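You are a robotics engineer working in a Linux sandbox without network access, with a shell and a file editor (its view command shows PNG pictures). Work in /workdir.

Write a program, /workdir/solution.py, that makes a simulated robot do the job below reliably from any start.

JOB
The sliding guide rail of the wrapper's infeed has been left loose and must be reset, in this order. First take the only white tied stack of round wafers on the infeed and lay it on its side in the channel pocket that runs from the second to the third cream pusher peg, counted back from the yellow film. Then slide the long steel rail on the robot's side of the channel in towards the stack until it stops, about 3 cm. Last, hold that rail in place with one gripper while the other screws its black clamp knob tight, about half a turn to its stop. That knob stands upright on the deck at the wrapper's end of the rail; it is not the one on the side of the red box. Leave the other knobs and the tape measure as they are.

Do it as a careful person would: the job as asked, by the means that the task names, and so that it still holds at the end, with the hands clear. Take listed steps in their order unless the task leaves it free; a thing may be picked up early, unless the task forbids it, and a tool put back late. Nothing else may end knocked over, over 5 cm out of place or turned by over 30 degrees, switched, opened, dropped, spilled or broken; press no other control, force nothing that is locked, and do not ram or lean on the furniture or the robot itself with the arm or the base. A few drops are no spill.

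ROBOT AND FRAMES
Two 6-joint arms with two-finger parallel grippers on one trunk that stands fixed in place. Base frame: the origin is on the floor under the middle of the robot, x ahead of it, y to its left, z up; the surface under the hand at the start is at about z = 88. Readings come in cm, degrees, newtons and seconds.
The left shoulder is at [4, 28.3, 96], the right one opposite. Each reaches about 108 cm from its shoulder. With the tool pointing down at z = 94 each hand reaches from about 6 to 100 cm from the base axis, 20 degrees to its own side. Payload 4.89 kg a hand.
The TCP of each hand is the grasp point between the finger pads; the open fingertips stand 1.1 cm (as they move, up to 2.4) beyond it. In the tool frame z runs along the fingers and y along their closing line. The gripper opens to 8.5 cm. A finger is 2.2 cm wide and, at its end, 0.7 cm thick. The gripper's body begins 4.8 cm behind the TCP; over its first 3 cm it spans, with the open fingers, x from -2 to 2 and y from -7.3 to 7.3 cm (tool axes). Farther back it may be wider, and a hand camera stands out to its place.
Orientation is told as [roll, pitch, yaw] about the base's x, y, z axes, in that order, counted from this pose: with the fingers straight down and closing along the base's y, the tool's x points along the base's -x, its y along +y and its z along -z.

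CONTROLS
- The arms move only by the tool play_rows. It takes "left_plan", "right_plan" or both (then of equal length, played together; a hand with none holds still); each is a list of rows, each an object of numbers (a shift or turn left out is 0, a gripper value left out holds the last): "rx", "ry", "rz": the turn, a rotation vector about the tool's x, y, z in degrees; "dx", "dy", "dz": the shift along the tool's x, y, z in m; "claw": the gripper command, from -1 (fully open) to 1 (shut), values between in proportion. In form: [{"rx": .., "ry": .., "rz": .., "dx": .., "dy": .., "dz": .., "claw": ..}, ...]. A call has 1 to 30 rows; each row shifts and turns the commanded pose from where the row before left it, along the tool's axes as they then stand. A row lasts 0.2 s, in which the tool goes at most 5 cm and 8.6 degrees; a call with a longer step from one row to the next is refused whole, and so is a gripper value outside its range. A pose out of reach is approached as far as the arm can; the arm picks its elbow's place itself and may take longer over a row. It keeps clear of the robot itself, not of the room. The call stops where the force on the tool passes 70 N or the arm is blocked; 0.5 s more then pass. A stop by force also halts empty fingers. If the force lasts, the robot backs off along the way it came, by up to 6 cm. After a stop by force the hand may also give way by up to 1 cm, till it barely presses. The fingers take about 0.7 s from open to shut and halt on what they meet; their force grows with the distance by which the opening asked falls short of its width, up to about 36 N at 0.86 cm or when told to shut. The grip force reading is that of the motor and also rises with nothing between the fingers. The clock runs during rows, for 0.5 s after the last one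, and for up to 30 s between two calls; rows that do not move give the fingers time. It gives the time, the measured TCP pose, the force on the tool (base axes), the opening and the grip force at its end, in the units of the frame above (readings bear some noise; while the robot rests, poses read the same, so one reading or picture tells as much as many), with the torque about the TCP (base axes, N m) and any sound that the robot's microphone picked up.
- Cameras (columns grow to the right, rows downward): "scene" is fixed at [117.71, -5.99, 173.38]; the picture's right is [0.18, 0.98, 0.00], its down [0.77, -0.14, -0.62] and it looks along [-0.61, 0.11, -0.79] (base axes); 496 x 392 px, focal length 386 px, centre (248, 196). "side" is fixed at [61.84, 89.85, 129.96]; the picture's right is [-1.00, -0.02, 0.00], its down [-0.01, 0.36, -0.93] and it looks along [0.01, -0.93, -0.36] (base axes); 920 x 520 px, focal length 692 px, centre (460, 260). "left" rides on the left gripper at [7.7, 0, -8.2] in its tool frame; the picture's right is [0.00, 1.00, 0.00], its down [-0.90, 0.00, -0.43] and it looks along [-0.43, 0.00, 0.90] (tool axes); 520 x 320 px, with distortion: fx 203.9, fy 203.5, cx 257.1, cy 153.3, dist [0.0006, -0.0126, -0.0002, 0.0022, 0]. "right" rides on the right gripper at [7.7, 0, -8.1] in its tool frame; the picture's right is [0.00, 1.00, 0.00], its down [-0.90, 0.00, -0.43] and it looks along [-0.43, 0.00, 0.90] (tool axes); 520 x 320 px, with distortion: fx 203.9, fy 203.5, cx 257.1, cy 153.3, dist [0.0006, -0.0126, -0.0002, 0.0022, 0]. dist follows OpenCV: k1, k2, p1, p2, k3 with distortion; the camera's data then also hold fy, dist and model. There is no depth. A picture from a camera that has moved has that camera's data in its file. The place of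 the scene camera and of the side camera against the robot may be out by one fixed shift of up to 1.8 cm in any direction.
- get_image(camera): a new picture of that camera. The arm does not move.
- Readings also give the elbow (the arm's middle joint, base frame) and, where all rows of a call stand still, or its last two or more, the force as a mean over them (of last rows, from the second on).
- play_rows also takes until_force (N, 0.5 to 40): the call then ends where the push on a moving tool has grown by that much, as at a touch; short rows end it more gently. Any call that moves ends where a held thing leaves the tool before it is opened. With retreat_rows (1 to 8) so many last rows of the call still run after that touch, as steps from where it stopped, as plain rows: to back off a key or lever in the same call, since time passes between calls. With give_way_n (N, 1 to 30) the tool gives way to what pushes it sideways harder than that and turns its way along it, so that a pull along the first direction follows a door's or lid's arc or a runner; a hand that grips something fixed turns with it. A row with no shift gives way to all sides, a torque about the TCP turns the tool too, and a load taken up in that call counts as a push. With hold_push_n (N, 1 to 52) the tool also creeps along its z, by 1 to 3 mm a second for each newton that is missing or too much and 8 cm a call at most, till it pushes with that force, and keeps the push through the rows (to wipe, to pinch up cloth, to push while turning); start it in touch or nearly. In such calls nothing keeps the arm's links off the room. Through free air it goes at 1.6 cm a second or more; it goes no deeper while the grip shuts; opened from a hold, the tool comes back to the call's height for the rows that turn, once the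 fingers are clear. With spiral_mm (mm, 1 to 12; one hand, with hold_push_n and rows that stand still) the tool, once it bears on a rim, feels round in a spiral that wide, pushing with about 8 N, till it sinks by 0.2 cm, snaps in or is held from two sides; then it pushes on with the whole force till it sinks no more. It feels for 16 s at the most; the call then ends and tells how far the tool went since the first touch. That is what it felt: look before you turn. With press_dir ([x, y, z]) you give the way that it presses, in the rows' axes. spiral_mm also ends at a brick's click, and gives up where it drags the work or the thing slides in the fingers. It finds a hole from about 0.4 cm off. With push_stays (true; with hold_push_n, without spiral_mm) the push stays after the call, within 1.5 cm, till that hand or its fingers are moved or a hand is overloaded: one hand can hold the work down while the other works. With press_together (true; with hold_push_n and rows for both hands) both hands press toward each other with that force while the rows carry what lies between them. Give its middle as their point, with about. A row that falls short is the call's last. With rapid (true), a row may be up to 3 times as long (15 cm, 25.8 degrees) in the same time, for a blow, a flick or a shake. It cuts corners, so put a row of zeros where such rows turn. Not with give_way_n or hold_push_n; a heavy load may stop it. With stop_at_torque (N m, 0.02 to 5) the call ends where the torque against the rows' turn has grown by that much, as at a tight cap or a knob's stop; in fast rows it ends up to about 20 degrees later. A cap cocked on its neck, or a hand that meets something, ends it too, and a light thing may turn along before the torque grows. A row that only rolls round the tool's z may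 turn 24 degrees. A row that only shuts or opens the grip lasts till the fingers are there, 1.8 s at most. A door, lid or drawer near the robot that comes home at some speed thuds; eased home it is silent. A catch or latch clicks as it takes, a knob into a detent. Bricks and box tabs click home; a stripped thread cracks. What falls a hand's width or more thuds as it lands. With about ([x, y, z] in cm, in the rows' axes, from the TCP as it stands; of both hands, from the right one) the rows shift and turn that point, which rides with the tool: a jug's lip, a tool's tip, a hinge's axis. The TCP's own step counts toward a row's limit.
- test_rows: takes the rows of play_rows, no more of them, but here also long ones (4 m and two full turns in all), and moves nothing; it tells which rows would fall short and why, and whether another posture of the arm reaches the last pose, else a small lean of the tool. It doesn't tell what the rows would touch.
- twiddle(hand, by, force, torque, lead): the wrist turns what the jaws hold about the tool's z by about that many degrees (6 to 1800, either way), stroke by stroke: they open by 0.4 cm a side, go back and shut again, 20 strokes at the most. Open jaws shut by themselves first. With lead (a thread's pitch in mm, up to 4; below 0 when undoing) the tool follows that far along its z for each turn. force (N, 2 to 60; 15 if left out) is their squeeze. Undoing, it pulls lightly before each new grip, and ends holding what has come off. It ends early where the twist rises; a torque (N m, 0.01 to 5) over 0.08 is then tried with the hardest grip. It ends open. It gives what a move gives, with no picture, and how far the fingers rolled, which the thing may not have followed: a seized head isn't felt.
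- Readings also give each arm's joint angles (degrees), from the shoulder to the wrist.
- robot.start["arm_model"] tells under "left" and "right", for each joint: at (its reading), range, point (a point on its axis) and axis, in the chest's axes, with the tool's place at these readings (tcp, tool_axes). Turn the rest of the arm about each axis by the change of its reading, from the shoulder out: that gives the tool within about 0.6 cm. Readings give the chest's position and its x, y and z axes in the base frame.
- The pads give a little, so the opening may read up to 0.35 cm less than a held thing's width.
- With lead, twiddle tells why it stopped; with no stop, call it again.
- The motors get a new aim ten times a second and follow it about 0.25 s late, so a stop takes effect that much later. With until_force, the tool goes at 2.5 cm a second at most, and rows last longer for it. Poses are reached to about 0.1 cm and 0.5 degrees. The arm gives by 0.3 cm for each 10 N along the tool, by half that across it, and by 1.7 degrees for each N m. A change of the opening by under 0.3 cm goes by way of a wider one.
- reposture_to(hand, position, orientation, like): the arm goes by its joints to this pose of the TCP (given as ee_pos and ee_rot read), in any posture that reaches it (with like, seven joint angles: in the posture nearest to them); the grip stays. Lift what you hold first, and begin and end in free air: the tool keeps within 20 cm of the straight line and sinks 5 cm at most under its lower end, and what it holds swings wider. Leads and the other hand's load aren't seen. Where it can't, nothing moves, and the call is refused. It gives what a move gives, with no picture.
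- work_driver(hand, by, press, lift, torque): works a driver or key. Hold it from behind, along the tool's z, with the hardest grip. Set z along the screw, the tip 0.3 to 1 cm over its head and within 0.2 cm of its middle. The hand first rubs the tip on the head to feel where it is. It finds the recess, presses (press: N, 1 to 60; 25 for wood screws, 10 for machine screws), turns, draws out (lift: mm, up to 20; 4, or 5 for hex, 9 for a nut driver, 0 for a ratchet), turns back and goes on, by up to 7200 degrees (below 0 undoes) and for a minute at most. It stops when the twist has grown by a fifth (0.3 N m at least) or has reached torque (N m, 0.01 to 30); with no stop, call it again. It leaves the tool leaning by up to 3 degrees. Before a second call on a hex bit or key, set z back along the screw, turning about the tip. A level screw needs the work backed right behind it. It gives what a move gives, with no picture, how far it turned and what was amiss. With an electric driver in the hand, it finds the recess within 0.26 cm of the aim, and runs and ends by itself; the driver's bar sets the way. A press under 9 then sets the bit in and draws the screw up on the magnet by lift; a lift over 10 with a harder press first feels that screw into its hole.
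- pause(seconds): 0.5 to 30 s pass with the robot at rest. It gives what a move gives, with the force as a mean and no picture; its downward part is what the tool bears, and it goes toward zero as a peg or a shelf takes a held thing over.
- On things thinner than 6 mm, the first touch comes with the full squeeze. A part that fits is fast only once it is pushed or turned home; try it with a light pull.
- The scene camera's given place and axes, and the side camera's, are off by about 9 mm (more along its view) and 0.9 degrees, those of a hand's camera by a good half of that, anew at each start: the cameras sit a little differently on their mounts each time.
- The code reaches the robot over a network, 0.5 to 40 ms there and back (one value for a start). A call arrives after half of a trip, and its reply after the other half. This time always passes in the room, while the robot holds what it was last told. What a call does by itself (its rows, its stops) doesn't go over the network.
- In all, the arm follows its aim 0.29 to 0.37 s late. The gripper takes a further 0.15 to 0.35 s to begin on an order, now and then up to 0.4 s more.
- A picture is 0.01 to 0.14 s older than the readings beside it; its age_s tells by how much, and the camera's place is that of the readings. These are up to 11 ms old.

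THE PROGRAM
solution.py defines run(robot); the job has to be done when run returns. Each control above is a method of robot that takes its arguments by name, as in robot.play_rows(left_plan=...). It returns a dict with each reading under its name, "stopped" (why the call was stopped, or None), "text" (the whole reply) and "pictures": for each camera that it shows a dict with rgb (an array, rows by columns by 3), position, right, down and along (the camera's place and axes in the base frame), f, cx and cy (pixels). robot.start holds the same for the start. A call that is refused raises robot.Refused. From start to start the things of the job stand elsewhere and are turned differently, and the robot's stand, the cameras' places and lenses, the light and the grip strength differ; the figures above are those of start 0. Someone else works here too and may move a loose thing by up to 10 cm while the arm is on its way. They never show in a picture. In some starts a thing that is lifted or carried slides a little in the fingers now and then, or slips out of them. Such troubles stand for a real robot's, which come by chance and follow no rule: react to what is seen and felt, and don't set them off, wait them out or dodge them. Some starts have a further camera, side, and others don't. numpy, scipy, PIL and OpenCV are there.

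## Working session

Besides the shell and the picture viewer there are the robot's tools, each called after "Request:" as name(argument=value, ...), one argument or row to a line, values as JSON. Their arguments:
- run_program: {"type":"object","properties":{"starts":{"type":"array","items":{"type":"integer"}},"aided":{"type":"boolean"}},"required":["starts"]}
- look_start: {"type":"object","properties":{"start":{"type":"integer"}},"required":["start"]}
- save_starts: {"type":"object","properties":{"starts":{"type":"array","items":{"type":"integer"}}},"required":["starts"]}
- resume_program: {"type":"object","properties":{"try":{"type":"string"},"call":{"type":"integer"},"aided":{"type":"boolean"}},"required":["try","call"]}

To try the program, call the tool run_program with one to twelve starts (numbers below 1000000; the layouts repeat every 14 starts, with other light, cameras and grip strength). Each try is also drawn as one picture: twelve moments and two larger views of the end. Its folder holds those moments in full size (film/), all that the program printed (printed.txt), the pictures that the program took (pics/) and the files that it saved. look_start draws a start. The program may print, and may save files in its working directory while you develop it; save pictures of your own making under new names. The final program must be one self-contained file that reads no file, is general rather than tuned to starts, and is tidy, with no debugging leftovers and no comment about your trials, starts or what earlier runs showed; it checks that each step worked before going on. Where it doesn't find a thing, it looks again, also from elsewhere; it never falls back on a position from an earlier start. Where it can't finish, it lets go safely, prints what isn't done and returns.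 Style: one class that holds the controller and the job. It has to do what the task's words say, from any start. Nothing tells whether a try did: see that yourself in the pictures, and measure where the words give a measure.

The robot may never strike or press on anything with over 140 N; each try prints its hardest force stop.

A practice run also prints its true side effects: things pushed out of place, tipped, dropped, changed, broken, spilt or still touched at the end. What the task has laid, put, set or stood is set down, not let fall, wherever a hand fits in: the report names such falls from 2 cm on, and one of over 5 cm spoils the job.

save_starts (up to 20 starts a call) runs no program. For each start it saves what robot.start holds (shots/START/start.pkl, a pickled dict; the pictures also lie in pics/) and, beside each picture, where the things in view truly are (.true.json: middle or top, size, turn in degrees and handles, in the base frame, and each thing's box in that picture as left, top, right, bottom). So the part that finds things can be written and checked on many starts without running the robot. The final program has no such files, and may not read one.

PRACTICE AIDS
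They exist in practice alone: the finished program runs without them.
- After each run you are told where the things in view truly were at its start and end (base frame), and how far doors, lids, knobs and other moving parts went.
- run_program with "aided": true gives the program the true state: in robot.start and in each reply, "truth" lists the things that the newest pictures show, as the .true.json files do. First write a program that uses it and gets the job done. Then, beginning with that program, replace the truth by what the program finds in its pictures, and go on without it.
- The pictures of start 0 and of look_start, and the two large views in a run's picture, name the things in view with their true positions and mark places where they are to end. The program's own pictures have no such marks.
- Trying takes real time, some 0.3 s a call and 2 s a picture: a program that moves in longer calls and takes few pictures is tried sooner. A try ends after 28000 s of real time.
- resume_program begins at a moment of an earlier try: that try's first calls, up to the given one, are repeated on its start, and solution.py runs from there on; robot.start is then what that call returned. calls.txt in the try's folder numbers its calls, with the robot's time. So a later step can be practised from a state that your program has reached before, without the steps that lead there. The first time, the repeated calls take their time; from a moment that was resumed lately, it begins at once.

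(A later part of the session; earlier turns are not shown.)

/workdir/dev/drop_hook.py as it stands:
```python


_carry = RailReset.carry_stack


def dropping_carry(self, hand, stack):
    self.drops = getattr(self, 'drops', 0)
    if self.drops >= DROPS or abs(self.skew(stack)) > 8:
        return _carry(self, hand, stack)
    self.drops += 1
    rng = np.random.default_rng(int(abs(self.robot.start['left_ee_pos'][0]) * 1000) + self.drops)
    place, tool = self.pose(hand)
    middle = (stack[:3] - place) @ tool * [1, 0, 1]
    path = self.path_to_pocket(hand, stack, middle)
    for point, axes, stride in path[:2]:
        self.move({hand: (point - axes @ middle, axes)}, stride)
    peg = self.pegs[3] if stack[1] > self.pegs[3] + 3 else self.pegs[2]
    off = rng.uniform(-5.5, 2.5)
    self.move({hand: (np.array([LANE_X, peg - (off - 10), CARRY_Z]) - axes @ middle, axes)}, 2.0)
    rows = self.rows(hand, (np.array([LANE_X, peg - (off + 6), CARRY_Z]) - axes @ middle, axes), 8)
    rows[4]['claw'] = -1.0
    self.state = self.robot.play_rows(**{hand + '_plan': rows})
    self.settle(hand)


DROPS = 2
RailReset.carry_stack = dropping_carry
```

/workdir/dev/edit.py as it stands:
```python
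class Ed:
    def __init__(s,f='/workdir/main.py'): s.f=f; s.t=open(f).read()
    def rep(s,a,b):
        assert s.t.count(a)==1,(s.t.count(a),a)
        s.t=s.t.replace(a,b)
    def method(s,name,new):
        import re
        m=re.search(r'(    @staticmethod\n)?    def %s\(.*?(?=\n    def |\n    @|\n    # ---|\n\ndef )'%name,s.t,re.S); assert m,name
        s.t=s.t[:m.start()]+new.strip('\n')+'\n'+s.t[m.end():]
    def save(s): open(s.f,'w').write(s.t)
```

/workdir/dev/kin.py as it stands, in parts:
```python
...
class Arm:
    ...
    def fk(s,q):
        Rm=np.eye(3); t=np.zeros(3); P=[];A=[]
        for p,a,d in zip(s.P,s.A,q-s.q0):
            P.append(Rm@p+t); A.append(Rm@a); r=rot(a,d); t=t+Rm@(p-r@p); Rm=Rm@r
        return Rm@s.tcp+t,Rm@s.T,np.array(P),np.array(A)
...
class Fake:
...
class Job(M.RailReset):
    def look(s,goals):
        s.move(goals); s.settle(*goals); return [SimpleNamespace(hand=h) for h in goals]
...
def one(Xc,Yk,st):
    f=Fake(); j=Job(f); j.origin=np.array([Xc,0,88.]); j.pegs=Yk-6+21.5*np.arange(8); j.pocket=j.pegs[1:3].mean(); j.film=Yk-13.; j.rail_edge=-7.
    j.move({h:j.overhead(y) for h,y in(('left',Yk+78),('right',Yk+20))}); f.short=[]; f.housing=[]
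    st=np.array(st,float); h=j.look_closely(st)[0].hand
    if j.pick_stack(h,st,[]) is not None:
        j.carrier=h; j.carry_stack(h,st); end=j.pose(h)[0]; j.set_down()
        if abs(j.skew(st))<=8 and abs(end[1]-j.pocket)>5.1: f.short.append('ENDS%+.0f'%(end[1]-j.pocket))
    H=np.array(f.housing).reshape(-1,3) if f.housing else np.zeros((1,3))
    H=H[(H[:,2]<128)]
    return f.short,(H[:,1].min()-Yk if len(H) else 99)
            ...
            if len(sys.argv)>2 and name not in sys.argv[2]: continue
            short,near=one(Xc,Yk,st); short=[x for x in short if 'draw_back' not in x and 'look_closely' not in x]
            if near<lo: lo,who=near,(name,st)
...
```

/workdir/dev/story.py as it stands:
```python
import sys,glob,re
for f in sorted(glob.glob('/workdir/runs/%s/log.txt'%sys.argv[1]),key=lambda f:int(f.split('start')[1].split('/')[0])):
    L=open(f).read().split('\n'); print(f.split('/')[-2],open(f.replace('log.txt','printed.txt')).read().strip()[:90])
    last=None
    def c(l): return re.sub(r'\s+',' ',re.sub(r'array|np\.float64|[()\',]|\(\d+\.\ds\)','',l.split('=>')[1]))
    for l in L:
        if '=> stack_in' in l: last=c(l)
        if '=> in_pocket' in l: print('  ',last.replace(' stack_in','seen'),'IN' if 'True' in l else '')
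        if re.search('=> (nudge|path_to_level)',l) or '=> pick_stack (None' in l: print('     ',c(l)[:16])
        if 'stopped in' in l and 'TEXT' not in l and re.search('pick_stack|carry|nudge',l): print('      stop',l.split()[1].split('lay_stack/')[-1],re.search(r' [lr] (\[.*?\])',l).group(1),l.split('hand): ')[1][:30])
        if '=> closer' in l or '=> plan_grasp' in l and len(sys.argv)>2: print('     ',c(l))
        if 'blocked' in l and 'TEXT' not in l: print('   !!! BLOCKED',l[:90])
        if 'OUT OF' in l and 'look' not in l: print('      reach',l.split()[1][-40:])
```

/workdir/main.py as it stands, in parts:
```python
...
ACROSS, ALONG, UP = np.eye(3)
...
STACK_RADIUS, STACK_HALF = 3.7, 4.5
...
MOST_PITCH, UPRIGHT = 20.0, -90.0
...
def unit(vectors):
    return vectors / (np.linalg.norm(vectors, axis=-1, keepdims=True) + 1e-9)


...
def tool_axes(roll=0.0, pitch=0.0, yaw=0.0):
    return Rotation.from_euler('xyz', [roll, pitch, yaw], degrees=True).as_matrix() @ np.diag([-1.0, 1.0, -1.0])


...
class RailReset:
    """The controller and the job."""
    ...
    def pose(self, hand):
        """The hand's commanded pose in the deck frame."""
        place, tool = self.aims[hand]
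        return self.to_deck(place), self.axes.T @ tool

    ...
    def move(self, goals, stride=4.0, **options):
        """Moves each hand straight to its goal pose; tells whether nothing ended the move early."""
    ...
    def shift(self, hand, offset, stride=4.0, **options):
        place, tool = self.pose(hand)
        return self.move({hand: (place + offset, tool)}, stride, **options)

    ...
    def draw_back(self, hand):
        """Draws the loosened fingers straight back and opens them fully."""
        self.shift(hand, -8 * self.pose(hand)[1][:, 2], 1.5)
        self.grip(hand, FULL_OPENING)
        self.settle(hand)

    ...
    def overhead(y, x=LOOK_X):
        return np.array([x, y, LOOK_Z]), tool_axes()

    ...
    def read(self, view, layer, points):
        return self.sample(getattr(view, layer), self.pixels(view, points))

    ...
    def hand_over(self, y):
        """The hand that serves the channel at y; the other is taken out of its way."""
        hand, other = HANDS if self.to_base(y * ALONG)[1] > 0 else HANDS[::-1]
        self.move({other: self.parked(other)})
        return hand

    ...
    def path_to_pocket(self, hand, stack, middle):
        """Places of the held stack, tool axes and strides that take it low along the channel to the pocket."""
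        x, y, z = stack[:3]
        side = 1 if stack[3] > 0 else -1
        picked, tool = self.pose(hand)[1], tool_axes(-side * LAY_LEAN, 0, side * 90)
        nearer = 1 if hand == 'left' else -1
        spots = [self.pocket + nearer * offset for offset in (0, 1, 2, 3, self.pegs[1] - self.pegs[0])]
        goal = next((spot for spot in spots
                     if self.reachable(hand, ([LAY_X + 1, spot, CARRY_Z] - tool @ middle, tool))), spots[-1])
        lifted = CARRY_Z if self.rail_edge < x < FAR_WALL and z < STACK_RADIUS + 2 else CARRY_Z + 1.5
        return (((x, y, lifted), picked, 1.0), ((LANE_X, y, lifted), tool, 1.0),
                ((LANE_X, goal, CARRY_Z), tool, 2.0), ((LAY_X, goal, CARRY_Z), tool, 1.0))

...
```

```bash
cd /workdir && python - <<'E'
import sys; sys.path.insert(0,'dev')
from edit import Ed
e=Ed()
e.rep("for offset in (0, 1, 2, 3, self.pegs[1] - self.pegs[0])]","for offset in (0, 1, 2, 3, self.pegs[1] - self.pegs[0] - 3.5)]")
e.save()
import kin, numpy as np, main as M
np.set_printoptions(precision=1,suppress=True)
def pts(Xc,Yk,p,rpy):
    f=kin.Fake(); j=kin.Job(f); j.move({'right':(np.array(p)-[0,0,88],M.tool_axes(*rpy))}); a=f.arm['right']; P=a.fk(a.q)[2]
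    print(f.short,'wrist1',P[3]-[Xc,Yk,88],'wrist2',P[4]-[Xc,Yk,88],'w3',P[5]-[Xc,Yk,88])
print('blocked'); pts(85,-40,[83.36,-15.52,95.02],[6,44.8,-91.2]); pts(85,-40,[81.82,-14.8,94.52],[4.6,40.5,-82.2])
print('now'); 
for Xc,Yk in ((85,-40),(85,-35),(80,-35),(80,-45),(75,-45),(75,-40)): pts(Xc,Yk,[Xc-1.5,Yk+28,96],[8,32,-90])
print('knob'); pts(80,-40,[62.8,-40,98],[0,0,0]); pts(80,-40,[73,-40+11.5,103],[0,0,0])
E
grep -A5 "=> path_to_level" runs/012_start30/log.txt | grep -v -E "TEXT|settle" | cut -c1-170
```

```text
blocked
[] wrist1 [-15.1  -4.6  22.9] wrist2 [-14.4   8.1  22.9] w3 [-3.3 14.6 17. ]
[] wrist1 [-13.3  -3.   25.2] wrist2 [-13.    9.7  25.2] w3 [-3.1 15.9 17.3]
now
[] wrist1 [-14.    2.1  26.4] wrist2 [-14.7  14.8  26.4] w3 [-3.5 20.5 19.9]
[] wrist1 [-13.    1.5  26. ] wrist2 [-14.5  14.1  26. ] w3 [-3.5 20.5 19.9]
[] wrist1 [-12.9   1.5  26. ] wrist2 [-14.5  14.1  26. ] w3 [-3.5 20.5 19.9]
[] wrist1 [-15.    2.8  26.8] wrist2 [-14.8  15.5  26.8] w3 [-3.5 20.5 19.9]
[] wrist1 [-15.    2.8  26.8] wrist2 [-14.8  15.5  26.8] w3 [-3.5 20.5 19.9]
[] wrist1 [-13.9   2.   26.3] wrist2 [-14.7  14.7  26.3] w3 [-3.5 20.5 19.9]
knob
[] wrist1 [-29.5 -10.4  34.2] wrist2 [-27.    2.   34.2] w3 [-17.2   0.   24.2]
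[] wrist1 [-17.   -1.2  39.2] wrist2 [-17.   11.5  39.2] w3 [-7.  11.5 29.2]
   => path_to_level  (0.0s)
 284.1 lay_stack/dropping_carry/carry_stack/move {} r [83.42, -9.75, 96.8] [0.5, -19.8, -0.2] F[-0.1, -0.3, 0.0] T[0.0, 0.02, -0.03] w7.44 g34.8  
 287.2 lay_stack/dropping_carry/carry_stack/move {} r [83.63, -10.55, 96.81] [-0.1, -19.7, -90.2] F[-0.6, 0.6, -0.9] T[0.0, 0.01, 0.03] w7.44 g35.1  
 289.2 lay_stack/dropping_carry/carry_stack/move {} r [83.38, -12.47, 96.02] [8.0, 32.2, -90.3] F[0.1, 0.5, -1.2] T[0.0, -0.02, -0.02] w7.44 g35.3  
 291.0 lay_stack/set_down/feel/move {'until_force': 5.0} r [83.4, -12.43, 94.25] [7.9, 32.2, -90.3] F[-0.4, -0.2, 1.4] T[0.01, 0.04, 0.03] w7.41 g35.2 stopped in row 6 (r
```

```bash
cd /workdir && grep -c blocked runs/012_start*/log.txt runs/013_start*/log.txt; python - <<'E'
import sys; sys.path.insert(0,'dev')
from edit import Ed
e=Ed()
e.rep('''        """Draws the loosened fingers straight back and opens them fully."""
        self.shift(hand, -8 * self.pose(hand)[1][:, 2], 1.5)
''','''        """Draws the loosened fingers up in their own plane and opens them fully."""
        across = self.pose(hand)[1][:, 1]
        self.shift(hand, 8 * unit(UP - across[2] * across), 1.5)
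''')
e.save()
t=open('dev/kin.py').read()
t=t.replace("    H=np.array(f.housing)","    p=j.pose(h)[0]; j.shift(h,(M.LOOK_Z-p[2])*M.UP); j.look({j.hand_over(p[1]):j.overhead(max(p[1],j.pegs[1]))})\n    H=np.array(f.housing)").replace("H=H[(H[:,2]<128)]","H=H[(H[:,2]<128)&(H[:,0]>Xc-21)]")
t=t.replace("and 'look_closely' not in x]","and 'look_closely' not in x and x[2:]!='shift']")
open('dev/kin.py','w').write(t)
E
export OMP_NUM_THREADS=1; (timeout 570 python dev/kin.py '[(85,-35),(80,-40),(75,-45)]' > /tmp/k1.txt 2>&1 &  timeout 570 python dev/kin.py '[(85,-40),(80,-35),(75,-40)]' > /tmp/k2.txt 2>&1; wait); cat /tmp/k1.txt /tmp/k2.txt | cut -c1-170 | head -50;  cat main.py dev/hooks.py dev/drop_hook.py > solution.py; python -c "import solution"
```

```text
runs/012_start15/log.txt:0
runs/012_start16/log.txt:0
runs/012_start30/log.txt:0
runs/013_start15/log.txt:0
runs/013_start43/log.txt:0
runs/013_start44/log.txt:0
runs/013_start45/log.txt:0
== 85 -35
prop [-3.3, -16.5, 5.0, 86.0, 32.0] r:carry_stack
prop [-3.3, -16.5, 5.0, -86.0, -32.0] r:carry_stack
prop [-3.3, 20.5, 5.0, 86.0, -32.0] l:carry_stack
nearest wrist point to film 0.8 ('prop', [-3.3, np.float64(-16.5), 5.0, 86, np.int64(20)])
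== 80 -40
prop [-3.3, 0.0, 5.0, 86.0, 32.0] r:carry_stack
prop [-3.3, 0.0, 5.0, -86.0, -32.0] r:carry_stack
nearest wrist point to film 1.4 ('prop', [-3.3, np.float64(-21.5), 5.0, 86, np.int64(20)])
== 75 -45
prop [-3.3, -5.0, 5.0, 86.0, 32.0] r:carry_stack
nearest wrist point to film 2.1 ('prop', [-3.3, np.float64(-26.5), 5.0, 86, np.int64(20)])
== 85 -40
prop [-3.3, -21.5, 5.0, -86.0, -32.0] r:carry_stack
prop [-3.3, 0.0, 5.0, -86.0, -32.0] r:carry_stack
prop [-3.3, 15.5, 5.0, 86.0, -32.0] l:carry_stack
prop [-3.3, 15.5, 5.0, -86.0, 32.0] l:carry_stack
nearest wrist point to film 1.4 ('prop', [-3.3, np.float64(-21.5), 5.0, 86, np.int64(20)])
== 80 -35
nearest wrist point to film 0.7 ('prop', [-3.3, np.float64(-16.5), 5.0, 86, np.int64(20)])
== 75 -40
prop [-3.3, 0.0, 5.0, 86.0, 32.0] r:carry_stack
prop [-3.3, 0.0, 5.0, -86.0, -32.0] r:carry_stack
nearest wrist point to film 1.3 ('prop', [-3.3, np.float64(-21.5), 5.0, 86, np.int64(20)])
```

Request:
run_program(
  starts=[15,57,50,46],
  aided=true,
)

```text
start 15: the program ran to its end; ended at 304 s after 219 calls; force stops 0; side effects: none; picture: runs/014_start15/film.png
truly, at the start (base frame, cm): fanned tied wafer stack middle [83.4, 36.8, 91.8], turned -134.0 degrees; head feed pocket top [85.0, -8.7, 88.0], turned -90.0 degrees; sliding guide rail middle [74.7, 41.2, 90.3], slid to 3.0 (shut 0.0, open 3.0); head clamp knob middle [67.8, -35.0, 90.6], turned to 170.0 degrees (shut 0.0, open 180.0); tape measure middle [69.6, 35.0, 91.4], turned -90.0 degrees
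truly, at the end (base frame, cm): fanned tied wafer stack middle [85.0, -8.7, 91.6], turned -90.0 degrees; head feed pocket top [85.0, -8.7, 88.0], turned -90.0 degrees; sliding guide rail middle [77.7, 41.2, 90.3], slid to 0.0 (shut 0.0, open 3.0); head clamp knob middle [67.8, -35.0, 90.6], turned to -0.0 degrees (shut 0.0, open 180.0); tape measure middle [70.0, 34.9, 91.3], turned -92.0 degrees; chain pusher middle [85.0, 45.0, 88.2], slid to -0.0 (shut -10.4, open 0.4); chain pusher middle [85.0, -19.5, 88.2], slid to -0.0 (shut -10.4, open 0.4); chain pusher middle [85.0, -41.0, 88.2], slid to -0.0 (shut -10.4, open 0.4); chain pusher middle [85.0, 23.5, 88.2], slid to -0.0 (shut -10.4, open 0.4); heater switch middle [50.0, -61.0, 94.1], turned to 60.0 degrees (shut 0.0, open 60.0); start button middle [41.0, -60.0, 93.7], slid to -0.0 (shut 0.0, open 0.5); former width knob middle [73.6, -60.0, 94.0], turned to 0.0 degrees (shut 0.0, open 270.0); wafer crumb middle [87.1, 55.0, 88.1], turned -65.0 degrees; chain carrier middle [85.5, 33.1, 79.4], slid to 0.0 (shut -100.8, open 110.4); chain carrier middle [85.5, 45.0, 79.4], slid to 0.0 (shut -89.0, open 122.3); chain pusher middle [85.0, 33.1, 78.2], slid to -0.0 (shut -0.4, open 10.4)
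truly, parts that move: sliding guide rail slides from 0 (shut) to 30 (open) mm: 30 at the start, -0 to 30 on the way, 0 at the end; head clamp knob turns from 0 (shut) to 180 (open) degrees: 170 at the start, -0 to 170 on the way, -0 at the end; chain pusher slides from -104 (shut) to 4 (open) mm: -0 at the start, -0 to -0 on the way, -0 at the end; former cheek slides from 0 (shut) to 12 (open) mm: 0 at the start, 0 to 0 on the way, 0 at the end; former width knob turns from 0 (shut) to 270 (open) degrees: 0 at the start, 0 to 0 on the way, 0 at the end; unwind roller turns from 0 (shut) to 360 (open) degrees: -0.1 at the start, -0.1 to -0.1 on the way, -0.1 at the end; heater switch turns from 0 (shut) to 60 (open) degrees: 60 at the start, 60 to 60 on the way, 60 at the end; start button slides from 0 (shut) to 5 (open) mm: -0 at the start, -0 to -0 on the way, -0 at the end
Done.

start 57: the program ran to its end; ended at 348 s after 251 calls; force stops 0; side effects: none; picture: runs/014_start57/film.png
truly, at the start (base frame, cm): fanned tied wafer stack middle [83.4, 36.8, 91.8], turned -134.0 degrees; head feed pocket top [85.0, -8.7, 88.0], turned -90.0 degrees; sliding guide rail middle [74.7, 41.2, 90.3], slid to 3.0 (shut 0.0, open 3.0); head clamp knob middle [67.8, -35.0, 90.6], turned to 170.0 degrees (shut 0.0, open 180.0)
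truly, at the end (base frame, cm): fanned tied wafer stack middle [84.9, -8.7, 91.6], turned 89.0 degrees; head feed pocket top [85.0, -8.7, 88.0], turned -90.0 degrees; sliding guide rail middle [77.7, 41.2, 90.3], slid to 0.0 (shut 0.0, open 3.0); head clamp knob middle [67.8, -35.0, 90.6], turned to -0.0 degrees (shut 0.0, open 180.0); tape measure middle [70.0, 34.9, 91.3], turned -92.0 degrees; chain pusher middle [85.0, -19.5, 88.2], slid to -0.0 (shut -10.4, open 0.4); chain pusher middle [85.0, 45.0, 88.2], slid to -0.0 (shut -10.4, open 0.4); chain pusher middle [85.0, -41.0, 88.2], slid to -0.0 (shut -10.4, open 0.4); chain pusher middle [85.0, 23.5, 88.2], slid to -0.0 (shut -10.4, open 0.4); heater switch middle [50.0, -61.0, 94.1], turned to 60.0 degrees (shut 0.0, open 60.0); start button middle [41.0, -60.0, 93.7], slid to -0.0 (shut 0.0, open 0.5); former width knob middle [73.6, -60.0, 94.0], turned to 0.0 degrees (shut 0.0, open 270.0); chain carrier middle [85.5, 33.1, 79.4], slid to 0.0 (shut -100.8, open 110.4); chain carrier middle [85.4, -19.5, 79.4], slid to 0.0 (shut -153.4, open 57.8); chain carrier middle [85.5, 45.0, 79.4], slid to 0.0 (shut -89.0, open 122.3); chain pusher middle [85.0, 33.1, 78.2], slid to -0.0 (shut -0.4, open 10.4)
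truly, parts that move: sliding guide rail slides from 0 (shut) to 30 (open) mm: 30 at the start, 0 to 30 on the way, 0 at the end; head clamp knob turns from 0 (shut) to 180 (open) degrees: 170 at the start, -0 to 170 on the way, -0 at the end; chain pusher slides from -104 (shut) to 4 (open) mm: -0 at the start, -0 to -0 on the way, -0 at the end; chain carrier slides from -1438 (shut) to 675 (open) mm: 0 at the start, 0 to 0 on the way, 0 at the end; chain carrier slides from -1008 (shut) to 1104 (open) mm: 0 at the start, 0 to 0 on the way, 0 at the end; chain carrier slides from -1320 (shut) to 793 (open) mm: 0 at the start, 0 to 0 on the way, 0 at the end; chain carrier slides from -1534 (shut) to 578 (open) mm: 0 at the start, 0 to 0 on the way, 0 at the end; chain carrier slides from -890 (shut) to 1223 (open) mm: 0 at the start, 0 to 0 on the way, 0 at the end
Done.

start 50: the program ran to its end; ended at 358 s after 251 calls; force stops 0; side effects: none; picture: runs/014_start50/film.png
truly, at the start (base frame, cm): fanned tied wafer stack middle [79.1, 33.6, 91.7], turned -71.0 degrees; head feed pocket top [80.0, -8.7, 88.0], turned -90.0 degrees; sliding guide rail middle [69.7, 41.2, 90.3], slid to 3.0 (shut 0.0, open 3.0); head clamp knob middle [62.8, -35.0, 90.6], turned to 170.0 degrees (shut 0.0, open 180.0); tape measure middle [41.5, 35.0, 91.3], turned -90.0 degrees; chain pusher middle [80.0, -19.5, 88.2], slid to -0.0 (shut -10.4, open 0.4)
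truly, at the end (base frame, cm): fanned tied wafer stack middle [80.1, -8.8, 91.6], turned -92.0 degrees; head feed pocket top [80.0, -8.7, 88.0], turned -90.0 degrees; sliding guide rail middle [72.7, 41.2, 90.3], slid to 0.0 (shut 0.0, open 3.0); head clamp knob middle [62.8, -35.0, 90.6], turned to -0.0 degrees (shut 0.0, open 180.0); tape measure middle [41.5, 35.0, 91.3], turned -90.0 degrees; chain pusher middle [80.0, -19.5, 88.2], slid to -0.0 (shut -10.4, open 0.4); chain pusher middle [80.0, 45.0, 88.2], slid to -0.0 (shut -10.4, open 0.4); chain pusher middle [80.0, -41.0, 88.2], slid to -0.0 (shut -10.4, open 0.4); chain pusher middle [80.0, 23.5, 88.2], slid to -0.0 (shut -10.4, open 0.4); heater switch middle [45.0, -61.0, 94.1], turned to 60.0 degrees (shut 0.0, open 60.0); start button middle [36.0, -60.0, 93.7], slid to -0.0 (shut 0.0, open 0.5); former width knob middle [68.6, -60.0, 94.0], turned to 0.0 degrees (shut 0.0, open 270.0); chain carrier middle [80.4, -31.4, 79.4], slid to 0.0 (shut -165.3, open 46.0); chain carrier middle [80.4, -19.5, 79.4], slid to 0.0 (shut -153.4, open 57.8); chain carrier middle [80.5, 33.1, 79.4], slid to 0.0 (shut -100.8, open 110.4); chain carrier middle [80.5, 23.5, 79.4], slid to 0.0 (shut -110.4, open 100.8)
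truly, parts that move: sliding guide rail slides from 0 (shut) to 30 (open) mm: 30 at the start, -0 to 30 on the way, 0 at the end; head clamp knob turns from 0 (shut) to 180 (open) degrees: 170 at the start, -0 to 170 on the way, -0 at the end; chain pusher slides from -104 (shut) to 4 (open) mm: -0 at the start, -0 to -0 on the way, -0 at the end; chain carrier slides from -1438 (shut) to 675 (open) mm: 0 at the start, 0 to 0 on the way, 0 at the end; chain carrier slides from -1320 (shut) to 793 (open) mm: 0 at the start, 0 to 0 on the way, 0 at the end; chain carrier slides from -1534 (shut) to 578 (open) mm: 0 at the start, 0 to 0 on the way, 0 at the end; chain carrier slides from -1223 (shut) to 890 (open) mm: 0 at the start, 0 to 0 on the way, 0 at the end; chain pusher slides from -4 (shut) to 104 (open) mm: -0 at the start, -0 to -0 on the way, -0 at the end
Done.

start 46: the program ran to its end; ended at 345 s after 251 calls; force stops 0; side effects: none; picture: runs/014_start46/film.png
truly, at the start (base frame, cm): fanned tied wafer stack middle [78.1, 24.0, 91.7], turned 9.0 degrees; head feed pocket top [80.0, -13.7, 88.0], turned -90.0 degrees; sliding guide rail middle [69.7, 36.2, 90.3], slid to 3.0 (shut 0.0, open 3.0); head clamp knob middle [62.8, -40.0, 90.6], turned to 170.0 degrees (shut 0.0, open 180.0); tape measure middle [47.0, 20.7, 91.3], turned -90.0 degrees
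truly, at the end (base frame, cm): fanned tied wafer stack middle [80.0, -13.8, 91.6], turned 90.0 degrees; head feed pocket top [80.0, -13.7, 88.0], turned -90.0 degrees; sliding guide rail middle [72.7, 36.2, 90.3], slid to 0.0 (shut 0.0, open 3.0); head clamp knob middle [62.8, -40.0, 90.6], turned to -0.0 degrees (shut 0.0, open 180.0); tape measure middle [47.0, 20.7, 91.3], turned -90.0 degrees; chain pusher middle [80.0, 40.0, 88.2], slid to -0.0 (shut -10.4, open 0.4); chain pusher middle [80.0, -24.5, 88.2], slid to -0.0 (shut -10.4, open 0.4); chain pusher middle [80.0, 18.5, 88.2], slid to -0.0 (shut -10.4, open 0.4); chain pusher middle [80.0, -46.0, 88.2], slid to -0.0 (shut -10.4, open 0.4); heater switch middle [45.0, -66.0, 94.1], turned to 60.0 degrees (shut 0.0, open 60.0); start button middle [36.0, -65.0, 93.7], slid to -0.0 (shut 0.0, open 0.5); former width knob middle [68.6, -65.0, 94.0], turned to 0.0 degrees (shut 0.0, open 270.0); chain carrier middle [80.5, 28.1, 79.4], slid to 0.0 (shut -100.8, open 110.4); chain carrier middle [80.4, -36.4, 79.4], slid to 0.0 (shut -165.3, open 46.0); chain carrier middle [80.4, -24.5, 79.4], slid to 0.0 (shut -153.4, open 57.8); chain carrier middle [80.5, 18.5, 79.4], slid to 0.0 (shut -110.4, open 100.8)
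truly, parts that move: sliding guide rail slides from 0 (shut) to 30 (open) mm: 30 at the start, -0 to 30 on the way, 0 at the end; head clamp knob turns from 0 (shut) to 180 (open) degrees: 170 at the start, -0 to 170 on the way, -0 at the end; chain pusher slides from -104 (shut) to 4 (open) mm: -0 at the start, -0 to -0 on the way, -0 at the end; chain carrier slides from -1008 (shut) to 1104 (open) mm: 0 at the start, 0 to 0 on the way, 0 at the end; chain carrier slides from -1320 (shut) to 793 (open) mm: 0 at the start, 0 to 0 on the way, 0 at the end; chain carrier slides from -1438 (shut) to 675 (open) mm: 0 at the start, 0 to 0 on the way, 0 at the end; chain carrier slides from -1223 (shut) to 890 (open) mm: 0 at the start, 0 to 0 on the way, 0 at the end; chain carrier slides from -1534 (shut) to 578 (open) mm: 0 at the start, 0 to 0 on the way, 0 at the end
Done.
```

```bash
cd /workdir && python dev/story.py '014*' | grep -v closer | cut -c1-100; grep -h "=> closer" runs/01[34]*/log.txt | awk '{print $NF}' | sort -n | head -4 | xargs; cp main.py dev/main_014.py
```

```text
014_start15 Done.
   seen [-1.42 36.83 3.7 45.5 0. ] 0.77 TRUE [-1.47 36.81 3.8 ] -134.0 0 3.1s 
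      stop dropping_carry/move [82.02, 35.5, 96.8] the held thing left the tool; 
   seen [ -1.77 27.6 3.7 -72. 0. ] 0.98 TRUE [-1.81 27.81 3.7 ] -73.0 75 2.9s 
   seen [ -3.7 20.55 5.51 -87.5 19. ] 0.86 TRUE [-3.23 20.41 5. ] -84.0 104 2.6s 
   seen [ -0.05 -8.55 3.7 -89.75 0. ] 1.02 TRUE [-0.03 -8.7 3.6 ] -90.0 129 2.4s IN
   seen [ -0.05 -8.67 3.7 -89.75 0. ] 1.06 TRUE [-0.03 -8.7 3.6 ] -90.0 129 2.3s IN
014_start46 Done.
   seen [-2.05 23.95 3.7 9. 0. ] 1.16 TRUE [-1.89 24. 3.7 ] 9.0 0 2.8s 
      stop dropping_carry [77.07, 24.31, 96.75] the held thing left the tool; 
   seen [ 0.15 26.7 3.7 -92.75 0. ] 1.0 TRUE [ 0. 26.8 3.6] 90.0 1 2.9s 
   seen [ -3.05 10.73 3.77 0. -90. ] 1.1 TRUE [-3.17 10.99 4.5 ] -86.0 91 2.8s 
       path_to_level 0
   seen [ -1.15 8.4 3.7 -81.5 0. ] 1.09 TRUE [-1.26 8.6 3.7 ] 97.0 90 3.1s 
   seen [ 0.03 -13.85 3.7 -89. 0. ] 1.0 TRUE [ 0.08 -13.8 3.6 ] 90.0 92 2.9s IN
   seen [ 0.18 -13.93 3.7 -89.25 0. ] 1.04 TRUE [ 0.08 -13.8 3.6 ] 90.0 92 2.2s IN
014_start50 Done.
   seen [ -0.82 33.73 3.7 -72. 0. ] 1.0 TRUE [-0.72 33.6 3.7 ] -71.0 0 2.8s 
   seen [ -2.63 17.35 3.39 0. -90. ] 1.03 TRUE [-2.75 16.9 3.9 ] -90.0 81 2.8s 
       path_to_level 0
   seen [ -0.97 13.88 3.7 -83.5 0. ] 1.04 TRUE [-0.95 13.8 3.7 ] -82.0 90 2.6s 
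   seen [ -3.1 4.75 5.01 -92. -19. ] 0.97 TRUE [-3.27 4.61 5.2 ] -95.0 72 2.4s 
   seen [ 0.1 -8.7 3.7 -93. 0. ] 1.0 TRUE [ 0.21 -8.8 3.6 ] -92.0 54 2.5s IN
   seen [ 0.15 -8.65 3.7 -92.5 0. ] 1.02 TRUE [ 0.21 -8.8 3.6 ] -92.0 54 3.4s IN
014_start57 Done.
   seen [-1.55 36.8 3.7 45.75 0. ] 1.11 TRUE [-1.5 36.8 3.8] -134.0 0 2.9s 
   seen [ -2.9 32.23 3.39 0. -90. ] 1.14 TRUE [-3.21 32.11 4.5 ] 111.0 91 2.8s 
       path_to_level 0
   seen [ -1.1 35.4 3.7 -82.5 0. ] 0.83 TRUE [-1.2 35.3 3.7] 97.0 75 2.6s 
   seen [ -3.4 27.15 4.95 -93. -20.5 ] 0.93 TRUE [-3.22 27.21 4.9 ] 86.0 82 3.0s 
   seen [ -0.1 -8.78 3.7 -90.75 0. ] 0.98 TRUE [-0.08 -8.7 3.6 ] 89.0 108 2.8s IN
   seen [ 0.03 -8.8 3.7 -91. 0. ] 0.99 TRUE [-0.08 -8.7 3.6 ] 89.0 108 2.1s IN
0.77 0.77 0.78 0.79
```

```bash
cd /workdir && cat > dev/stand_hook.py <<'E'


_carry2, _plan = RailReset.carry_stack, RailReset.plan_grasp


def standing_carry(self, hand, stack):
    first = not hasattr(self, 'stand')
    if first:
        self.stand = stack[3] > 0
        if self.stand:
            self.drops = 9
    if not (first and self.stand):
        return _carry2(self, hand, stack)
    place, tool = self.pose(hand)
    middle = (stack[:3] - place) @ tool * [1, 0, 1]
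    path = self.path_to_pocket(hand, stack, middle)
    for point, axes, stride in (*path[:3], ((-1.8, self.pocket + 3, 7.6), tool_axes(-8, 0, 90), 1.0), ((-1.8, self.pocket + 3, 7.6), tool_axes(-3, 66, 90), 1.0)):
        if not self.move({hand: (point - axes @ middle, axes)}, stride):
            return


def refusing_plan(self, hand, stack):
    if not getattr(self, 'stand', True) and stack[2] > STACK_RADIUS and stack[4] != UPRIGHT:
        return None
    return _plan(self, hand, stack)


RailReset.carry_stack, RailReset.plan_grasp = standing_carry, refusing_plan
E
cat main.py dev/hooks.py dev/drop_hook.py dev/stand_hook.py > solution.py; python -c "import solution"
```

```text
(no output)
```

Request:
run_program(
  starts=[71,52,44,50],
  aided=true,
)

```text
start 71: the program ran to its end; ended at 250 s after 178 calls; force stops 0; side effects: none; picture: runs/015_start71/film.png
truly, at the start (base frame, cm): fanned tied wafer stack middle [83.4, 36.8, 91.8], turned -134.0 degrees; head feed pocket top [85.0, -8.7, 88.0], turned -90.0 degrees; sliding guide rail middle [74.7, 41.2, 90.3], slid to 3.0 (shut 0.0, open 3.0); head clamp knob middle [67.8, -35.0, 90.6], turned to 170.0 degrees (shut 0.0, open 180.0); chain pusher middle [85.0, -19.5, 88.2], slid to -0.0 (shut -10.4, open 0.4); chain pusher middle [85.0, -41.0, 88.2], slid to -0.0 (shut -10.4, open 0.4)
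truly, at the end (base frame, cm): fanned tied wafer stack middle [85.1, -8.5, 91.6], turned -90.0 degrees; head feed pocket top [85.0, -8.7, 88.0], turned -90.0 degrees; sliding guide rail middle [77.7, 41.2, 90.3], slid to -0.0 (shut 0.0, open 3.0); head clamp knob middle [67.8, -35.0, 90.6], turned to -0.0 degrees (shut 0.0, open 180.0); tape measure middle [69.9, 34.9, 91.3], turned -93.0 degrees; chain pusher middle [85.0, 45.0, 88.2], slid to -0.0 (shut -10.4, open 0.4); chain pusher middle [85.0, -19.5, 88.2], slid to -0.0 (shut -10.4, open 0.4); chain pusher middle [85.0, -41.0, 88.2], slid to -0.0 (shut -10.4, open 0.4); chain pusher middle [85.0, 23.5, 88.2], slid to -0.0 (shut -10.4, open 0.4); heater switch middle [50.0, -61.0, 94.1], turned to 60.0 degrees (shut 0.0, open 60.0); start button middle [41.0, -60.0, 93.7], slid to -0.0 (shut 0.0, open 0.5); former width knob middle [73.6, -60.0, 94.0], turned to 0.0 degrees (shut 0.0, open 270.0); chain carrier middle [85.4, -19.5, 79.4], slid to 0.0 (shut -153.4, open 57.8); chain carrier middle [85.5, 23.5, 79.4], slid to 0.0 (shut -110.4, open 100.8); former cheek middle [80.4, -59.3, 92.4], slid to 0.0 (shut 0.0, open 1.2); chain carrier middle [85.4, -9.9, 79.4], slid to 0.0 (shut -143.8, open 67.5)
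truly, parts that move: sliding guide rail slides from 0 (shut) to 30 (open) mm: 30 at the start, -0 to 30 on the way, -0 at the end; head clamp knob turns from 0 (shut) to 180 (open) degrees: 170 at the start, -0 to 170 on the way, -0 at the end; chain pusher slides from -104 (shut) to 4 (open) mm: -0 at the start, -0 to -0 on the way, -0 at the end; former cheek slides from 0 (shut) to 12 (open) mm: 0 at the start, 0 to 0 on the way, 0 at the end; former width knob turns from 0 (shut) to 270 (open) degrees: 0 at the start, 0 to 0 on the way, 0 at the end; unwind roller turns from 0 (shut) to 360 (open) degrees: -0.1 at the start, -0.1 to -0.1 on the way, -0.1 at the end; heater switch turns from 0 (shut) to 60 (open) degrees: 60 at the start, 60 to 60 on the way, 60 at the end; start button slides from 0 (shut) to 5 (open) mm: -0 at the start, -0 to -0 on the way, -0 at the end
Done.

start 52: the program ran to its end; ended at 302 s after 215 calls; force stops 0; side effects: none; picture: runs/015_start52/film.png
truly, at the start (base frame, cm): fanned tied wafer stack middle [78.5, 12.0, 91.7], turned 57.0 degrees; head feed pocket top [80.0, -13.7, 88.0], turned -90.0 degrees; sliding guide rail middle [69.7, 36.3, 90.3], slid to 3.0 (shut 0.0, open 3.0); head clamp knob middle [62.8, -40.0, 90.6], turned to 170.0 degrees (shut 0.0, open 180.0); tape measure middle [32.3, 29.7, 91.3], turned -90.0 degrees; chain pusher middle [80.0, -24.5, 88.2], slid to -0.0 (shut -10.4, open 0.4)
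truly, at the end (base frame, cm): fanned tied wafer stack middle [80.0, -13.4, 91.6], turned 90.0 degrees; head feed pocket top [80.0, -13.7, 88.0], turned -90.0 degrees; sliding guide rail middle [72.7, 36.3, 90.3], slid to 0.0 (shut 0.0, open 3.0); head clamp knob middle [62.8, -40.0, 90.6], turned to -0.0 degrees (shut 0.0, open 180.0); tape measure middle [32.3, 29.7, 91.3], turned -90.0 degrees; chain pusher middle [80.0, 40.0, 88.2], slid to -0.0 (shut -10.4, open 0.4); chain pusher middle [80.0, -24.5, 88.2], slid to -0.0 (shut -10.4, open 0.4); chain pusher middle [80.0, -46.0, 88.2], slid to -0.0 (shut -10.4, open 0.4); chain pusher middle [80.0, 18.5, 88.2], slid to -0.0 (shut -10.4, open 0.4); heater switch middle [45.0, -66.0, 94.1], turned to 60.0 degrees (shut 0.0, open 60.0); start button middle [36.0, -65.0, 93.7], slid to -0.0 (shut 0.0, open 0.5); chain carrier middle [80.4, -36.3, 79.4], slid to 0.0 (shut -165.3, open 46.0); chain carrier middle [80.5, 40.0, 79.4], slid to 0.0 (shut -89.0, open 122.3); chain carrier middle [80.5, 28.2, 79.4], slid to 0.0 (shut -100.8, open 110.4); former width knob middle [68.7, -65.0, 94.0], turned to 0.0 degrees (shut 0.0, open 270.0); chain carrier middle [80.4, -46.0, 79.4], slid to 0.0 (shut -175.0, open 36.3)
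truly, parts that move: sliding guide rail slides from 0 (shut) to 30 (open) mm: 30 at the start, -0 to 30 on the way, 0 at the end; head clamp knob turns from 0 (shut) to 180 (open) degrees: 170 at the start, -0 to 170 on the way, -0 at the end; chain pusher slides from -104 (shut) to 4 (open) mm: -0 at the start, -0 to -0 on the way, -0 at the end; chain carrier slides from -1008 (shut) to 1104 (open) mm: 0 at the start, 0 to 0 on the way, 0 at the end; chain carrier slides from -1438 (shut) to 675 (open) mm: 0 at the start, 0 to 0 on the way, 0 at the end; chain carrier slides from -1104 (shut) to 1008 (open) mm: 0 at the start, 0 to 0 on the way, 0 at the end; chain carrier slides from -1534 (shut) to 578 (open) mm: 0 at the start, 0 to 0 on the way, 0 at the end; chain carrier slides from -1653 (shut) to 460 (open) mm: 0 at the start, 0 to 0 on the way, 0 at the end
Done.

start 44: the program ran to its end; ended at 432 s after 305 calls; force stops 0; side effects: none; picture: runs/015_start44/film.png
truly, at the start (base frame, cm): fanned tied wafer stack middle [84.6, 35.9, 91.7], turned -4.0 degrees; head feed pocket top [85.0, -13.7, 88.0], turned -90.0 degrees; sliding guide rail middle [74.7, 36.2, 90.3], slid to 3.0 (shut 0.0, open 3.0); head clamp knob middle [67.8, -40.0, 90.6], turned to 170.0 degrees (shut 0.0, open 180.0); tape measure middle [52.0, 26.5, 91.3], turned -90.0 degrees; chain pusher middle [85.0, -24.5, 88.2], slid to -0.0 (shut -10.4, open 0.4)
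truly, at the end (base frame, cm): fanned tied wafer stack middle [85.1, -13.9, 91.6], turned -90.0 degrees; head feed pocket top [85.0, -13.7, 88.0], turned -90.0 degrees; sliding guide rail middle [77.7, 36.2, 90.3], slid to 0.0 (shut 0.0, open 3.0); head clamp knob middle [67.8, -40.0, 90.6], turned to -0.0 degrees (shut 0.0, open 180.0); tape measure middle [52.0, 26.5, 91.3], turned -90.0 degrees; chain pusher middle [85.0, 40.0, 88.2], slid to 0.0 (shut -10.4, open 0.4); chain pusher middle [85.0, -24.5, 88.2], slid to -0.0 (shut -10.4, open 0.4); chain pusher middle [85.0, -46.0, 88.2], slid to -0.0 (shut -10.4, open 0.4); chain pusher middle [85.0, 18.5, 88.2], slid to -0.0 (shut -10.4, open 0.4); heater switch middle [50.0, -66.0, 94.1], turned to 60.0 degrees (shut 0.0, open 60.0); former width knob middle [73.6, -65.0, 94.0], turned to 0.0 degrees (shut 0.0, open 270.0); chain carrier middle [85.5, 28.1, 79.4], slid to 0.0 (shut -100.8, open 110.4); chain carrier middle [85.4, -36.4, 79.4], slid to 0.0 (shut -165.3, open 46.0); chain carrier middle [85.4, -24.5, 79.4], slid to 0.0 (shut -153.4, open 57.8); chain pusher middle [85.0, 28.1, 78.2], slid to -0.0 (shut -0.4, open 10.4); chain carrier middle [85.4, -46.0, 79.4], slid to 0.0 (shut -175.0, open 36.3)
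truly, parts that move: sliding guide rail slides from 0 (shut) to 30 (open) mm: 30 at the start, -0 to 30 on the way, 0 at the end; head clamp knob turns from 0 (shut) to 180 (open) degrees: 170 at the start, -0 to 170 on the way, -0 at the end; chain pusher slides from -104 (shut) to 4 (open) mm: -0 at the start, -0 to -0 on the way, -0 at the end; chain carrier slides from -1320 (shut) to 793 (open) mm: 0 at the start, 0 to 0 on the way, 0 at the end; chain carrier slides from -1438 (shut) to 675 (open) mm: 0 at the start, 0 to 0 on the way, 0 at the end; chain carrier slides from -1104 (shut) to 1008 (open) mm: 0 at the start, 0 to 0 on the way, -0 at the end; chain carrier slides from -1223 (shut) to 890 (open) mm: 0 at the start, 0 to 0 on the way, 0 at the end; chain carrier slides from -1534 (shut) to 578 (open) mm: 0 at the start, 0 to 0 on the way, 0 at the end
Done.

start 50: the program ran to its end; ended at 391 s after 278 calls; force stops 0; side effects: none; picture: runs/015_start50/film.png
truly, at the start (base frame, cm): fanned tied wafer stack middle [79.1, 33.6, 91.7], turned -71.0 degrees; head feed pocket top [80.0, -8.7, 88.0], turned -90.0 degrees; sliding guide rail middle [69.7, 41.2, 90.3], slid to 3.0 (shut 0.0, open 3.0); head clamp knob middle [62.8, -35.0, 90.6], turned to 170.0 degrees (shut 0.0, open 180.0); tape measure middle [41.5, 35.0, 91.3], turned -90.0 degrees; chain pusher middle [80.0, -19.5, 88.2], slid to -0.0 (shut -10.4, open 0.4)
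truly, at the end (base frame, cm): fanned tied wafer stack middle [80.1, -8.6, 91.6], turned -90.0 degrees; head feed pocket top [80.0, -8.7, 88.0], turned -90.0 degrees; sliding guide rail middle [72.7, 41.2, 90.3], slid to 0.0 (shut 0.0, open 3.0); head clamp knob middle [62.8, -35.0, 90.6], turned to -0.0 degrees (shut 0.0, open 180.0); tape measure middle [41.5, 35.0, 91.3], turned -90.0 degrees; chain pusher middle [80.0, -19.5, 88.2], slid to -0.0 (shut -10.4, open 0.4); chain pusher middle [80.0, 45.0, 88.2], slid to -0.0 (shut -10.4, open 0.4); chain pusher middle [80.0, -41.0, 88.2], slid to -0.0 (shut -10.4, open 0.4); chain pusher middle [80.0, 23.5, 88.2], slid to -0.0 (shut -10.4, open 0.4); heater switch middle [45.0, -61.0, 94.1], turned to 60.0 degrees (shut 0.0, open 60.0); start button middle [36.0, -60.0, 93.7], slid to -0.0 (shut 0.0, open 0.5); chain carrier middle [80.4, -31.4, 79.4], slid to 0.0 (shut -165.3, open 46.0); former width knob middle [68.6, -60.0, 94.0], turned to 0.0 degrees (shut 0.0, open 270.0); chain carrier middle [80.4, -19.5, 79.4], slid to 0.0 (shut -153.4, open 57.8); chain carrier middle [80.5, 33.1, 79.4], slid to 0.0 (shut -100.8, open 110.4); chain carrier middle [80.5, 23.5, 79.4], slid to -0.0 (shut -110.4, open 100.8)
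truly, parts that move: sliding guide rail slides from 0 (shut) to 30 (open) mm: 30 at the start, -0 to 30 on the way, 0 at the end; head clamp knob turns from 0 (shut) to 180 (open) degrees: 170 at the start, -0 to 170 on the way, -0 at the end; chain pusher slides from -104 (shut) to 4 (open) mm: -0 at the start, -0 to -0 on the way, -0 at the end; chain carrier slides from -1438 (shut) to 675 (open) mm: 0 at the start, 0 to 0 on the way, 0 at the end; chain carrier slides from -1320 (shut) to 793 (open) mm: 0 at the start, 0 to 0 on the way, 0 at the end; chain carrier slides from -1534 (shut) to 578 (open) mm: 0 at the start, 0 to 0 on the way, 0 at the end; chain carrier slides from -1223 (shut) to 890 (open) mm: 0 at the start, 0 to 0 on the way, 0 at the end; chain pusher slides from -4 (shut) to 104 (open) mm: -0 at the start, -0 to -0 on the way, -0 at the end
Done.
```

```bash
cd /workdir && python dev/story.py '015*' | grep -v closer | cut -c1-110; grep -h -E "nudge/(feel|shift)/move " runs/015_start44/log.txt runs/015_start50/log.txt | cut -c1-190
```

```text
015_start44 Done.
   seen [-0.35 35.82 3.7 -3.75 0. ] 1.01 TRUE [-0.25 35.9 3.7 ] -4.0 0 3.0s 
   seen [ -1.75 12.12 3.05 0. -90. ] 0.95 TRUE [-1.99 11.6 3.9 ] -88.0 81 2.8s 
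       path_to_level 0
   seen [ -1.12 9.03 3.7 -83. 0. ] 1.07 TRUE [-1.09 8.7 3.7 ] -83.0 90 2.9s 
   seen [-3.15 -0.25 5.14 85.5 16.75] 1.01 TRUE [-3.21 -0.29 5.2 ] -97.0 67 2.9s 
       nudge None 0.0s
       pick_stack None
   seen [ -2.72 4.15 3.7 -88. 0. ] 1.05 TRUE [-2.8 4.2 3.7] -88.0 60 2.7s 
       nudge None 0.1s
       pick_stack None
   seen [ -0.02 4.35 3.7 -90.75 0. ] 1.07 TRUE [0.1 4.2 3.6] -90.0 99 2.9s 
   seen [ 0.18 -13.68 3.7 -90.25 0. ] 1.0 TRUE [ 0.17 -13.9 3.6 ] -90.0 111 2.9s IN
   seen [ 0.15 -13.68 3.7 -90.5 0. ] 1.08 TRUE [ 0.17 -13.9 3.6 ] -90.0 111 3.0s IN
015_start50 Done.
   seen [ -0.8 33.68 3.7 -69.25 0. ] 1.0 TRUE [-0.73 33.6 3.7 ] -71.0 0 3.1s 
   seen [ -1.88 17.2 2.77 0. -90. ] 0.99 TRUE [-2.26 16.8 3.9 ] -90.0 81 3.1s 
       path_to_level 0
   seen [ -1.2 14.05 3.7 -84. 0. ] 1.09 TRUE [-1.17 13.7 3.7 ] -83.0 90 2.9s 
   seen [ -3.1 5.77 4.76 -89.5 -11.5 ] 0.96 TRUE [-3.18 5.01 5.1 ] -95.0 67 2.7s 
       nudge None 0.1s
       pick_stack None
   seen [ -2.72 9.33 3.7 -87.5 0. ] 1.09 TRUE [-2.67 9.2 3.7 ] -87.0 60 2.8s 
   seen [ 0.03 -8.58 3.7 -91.5 0. ] 1.02 TRUE [ 0.19 -8.6 3.6 ] -90.0 36 3.0s IN
   seen [ 0.1 -8.45 3.7 -91. 0. ] 1.01 TRUE [ 0.19 -8.6 3.6 ] -90.0 36 2.9s IN
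015_start52 Done.
   seen [-1.42 11.83 3.7 57.5 0. ] 1.07 TRUE [-1.47 12. 3.7 ] 57.0 0 3.0s 
   !!! BLOCKED   74.0 lay_stack/set_down/feel/move {'until_force': 5.0} l [78.39, -9.9, 94.61] [-5.2, 66.
   seen [ -1.57 -9.5 3.86 0. -90. ] 0.9 TRUE [-1.57 -9. 3.9 ] 78.0 81 3.0s 
       path_to_level 0
   seen [ -2.2 -13.93 3.7 77.25 0. ] 1.01 TRUE [ -2.17 -13.9 3.7 ] 78.0 90 2.7s 
   seen [ 0.03 -13.5 3.7 -91.75 0. ] 1.05 TRUE [ 0.03 -13.4 3.6 ] 90.0 69 2.8s IN
   seen [ 0.08 -13.52 3.7 -89.75 0. ] 1.08 TRUE [ 0.03 -13.4 3.6 ] 90.0 69 2.7s IN
015_start71 Done.
   seen [-1.5 36.78 3.7 44.5 0. ] 0.91 TRUE [-1.46 36.8 3.8 ] -134.0 0 3.0s 
      stop standing_carry/move [82.03, 6.81, 96.49] the held thing left the tool; 
   seen [ 0. 15.5 3.7 -89.25 0. ] 1.06 TRUE [ 0.1 15.7 3.6] -90.0 8 3.0s 
   seen [ 0. -8.62 3.7 -89.25 0. ] 1.04 TRUE [ 0.16 -8.5 3.6 ] -90.0 19 2.8s IN
   seen [ 0.05 -8.4 3.7 -89.75 0. ] 1.12 TRUE [ 0.16 -8.5 3.6 ] -90.0 19 2.7s IN
 212.9 pick_stack/nudge/feel/move {'until_force': 5.0} l [81.73, -10.62, 95.13] [-0.1, -14.7, 0.2] F[0.3, 0.0, 0.3] T[-0.01, -0.01, -0.01] w4.53 g0.1  
 216.4 pick_stack/nudge/feel/move {'until_force': 10.0} l [81.77, -3.7, 95.3] [-0.1, -14.7, 0.1] F[-0.1, -0.5, 0.2] T[-0.03, 0.0, 0.02] w4.53 g0.1  
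 217.2 pick_stack/nudge/shift/move {} l [81.72, -4.63, 95.25] [-0.1, -14.7, 0.2] F[-0.4, 0.3, -0.3] T[0.0, 0.01, -0.02] w4.53 g0.1  
 252.8 pick_stack/nudge/feel/move {'until_force': 5.0} l [74.9, 4.02, 95.29] [-0.2, 0.0, 0.3] F[-1.2, 0.0, 0.7] T[0.0, 0.01, 0.0] w4.53 g0.0  
 255.7 pick_stack/nudge/feel/move {'until_force': 10.0} l [80.07, 4.08, 95.31] [-0.2, 0.0, 0.3] F[0.6, -0.1, 0.2] T[-0.01, 0.03, 0.0] w4.53 g0.0  
 256.6 pick_stack/nudge/shift/move {} l [79.06, 4.01, 95.3] [-0.2, -0.1, 0.3] F[-0.2, -0.6, 0.5] T[0.01, -0.01, -0.03] w4.53 g0.1  
 208.1 pick_stack/nudge/feel/move {'until_force': 5.0} l [76.86, -4.61, 95.18] [0.1, -14.8, 0.0] F[0.2, 0.2, -0.6] T[-0.02, -0.01, -0.01] w4.52 g0.0  
 211.2 pick_stack/nudge/feel/move {'until_force': 10.0} l [76.81, 1.31, 95.14] [0.1, -14.8, 0.0] F[0.6, 0.1, 0.9] T[-0.02, -0.01, 0.01] w4.52 g0.1  
 212.2 pick_stack/nudge/shift/move {} l [76.82, 0.31, 95.17] [0.1, -14.8, 0.1] F[-0.9, 0.3, 0.7] T[0.02, -0.03, 0.03] w4.52 g0.1  
```

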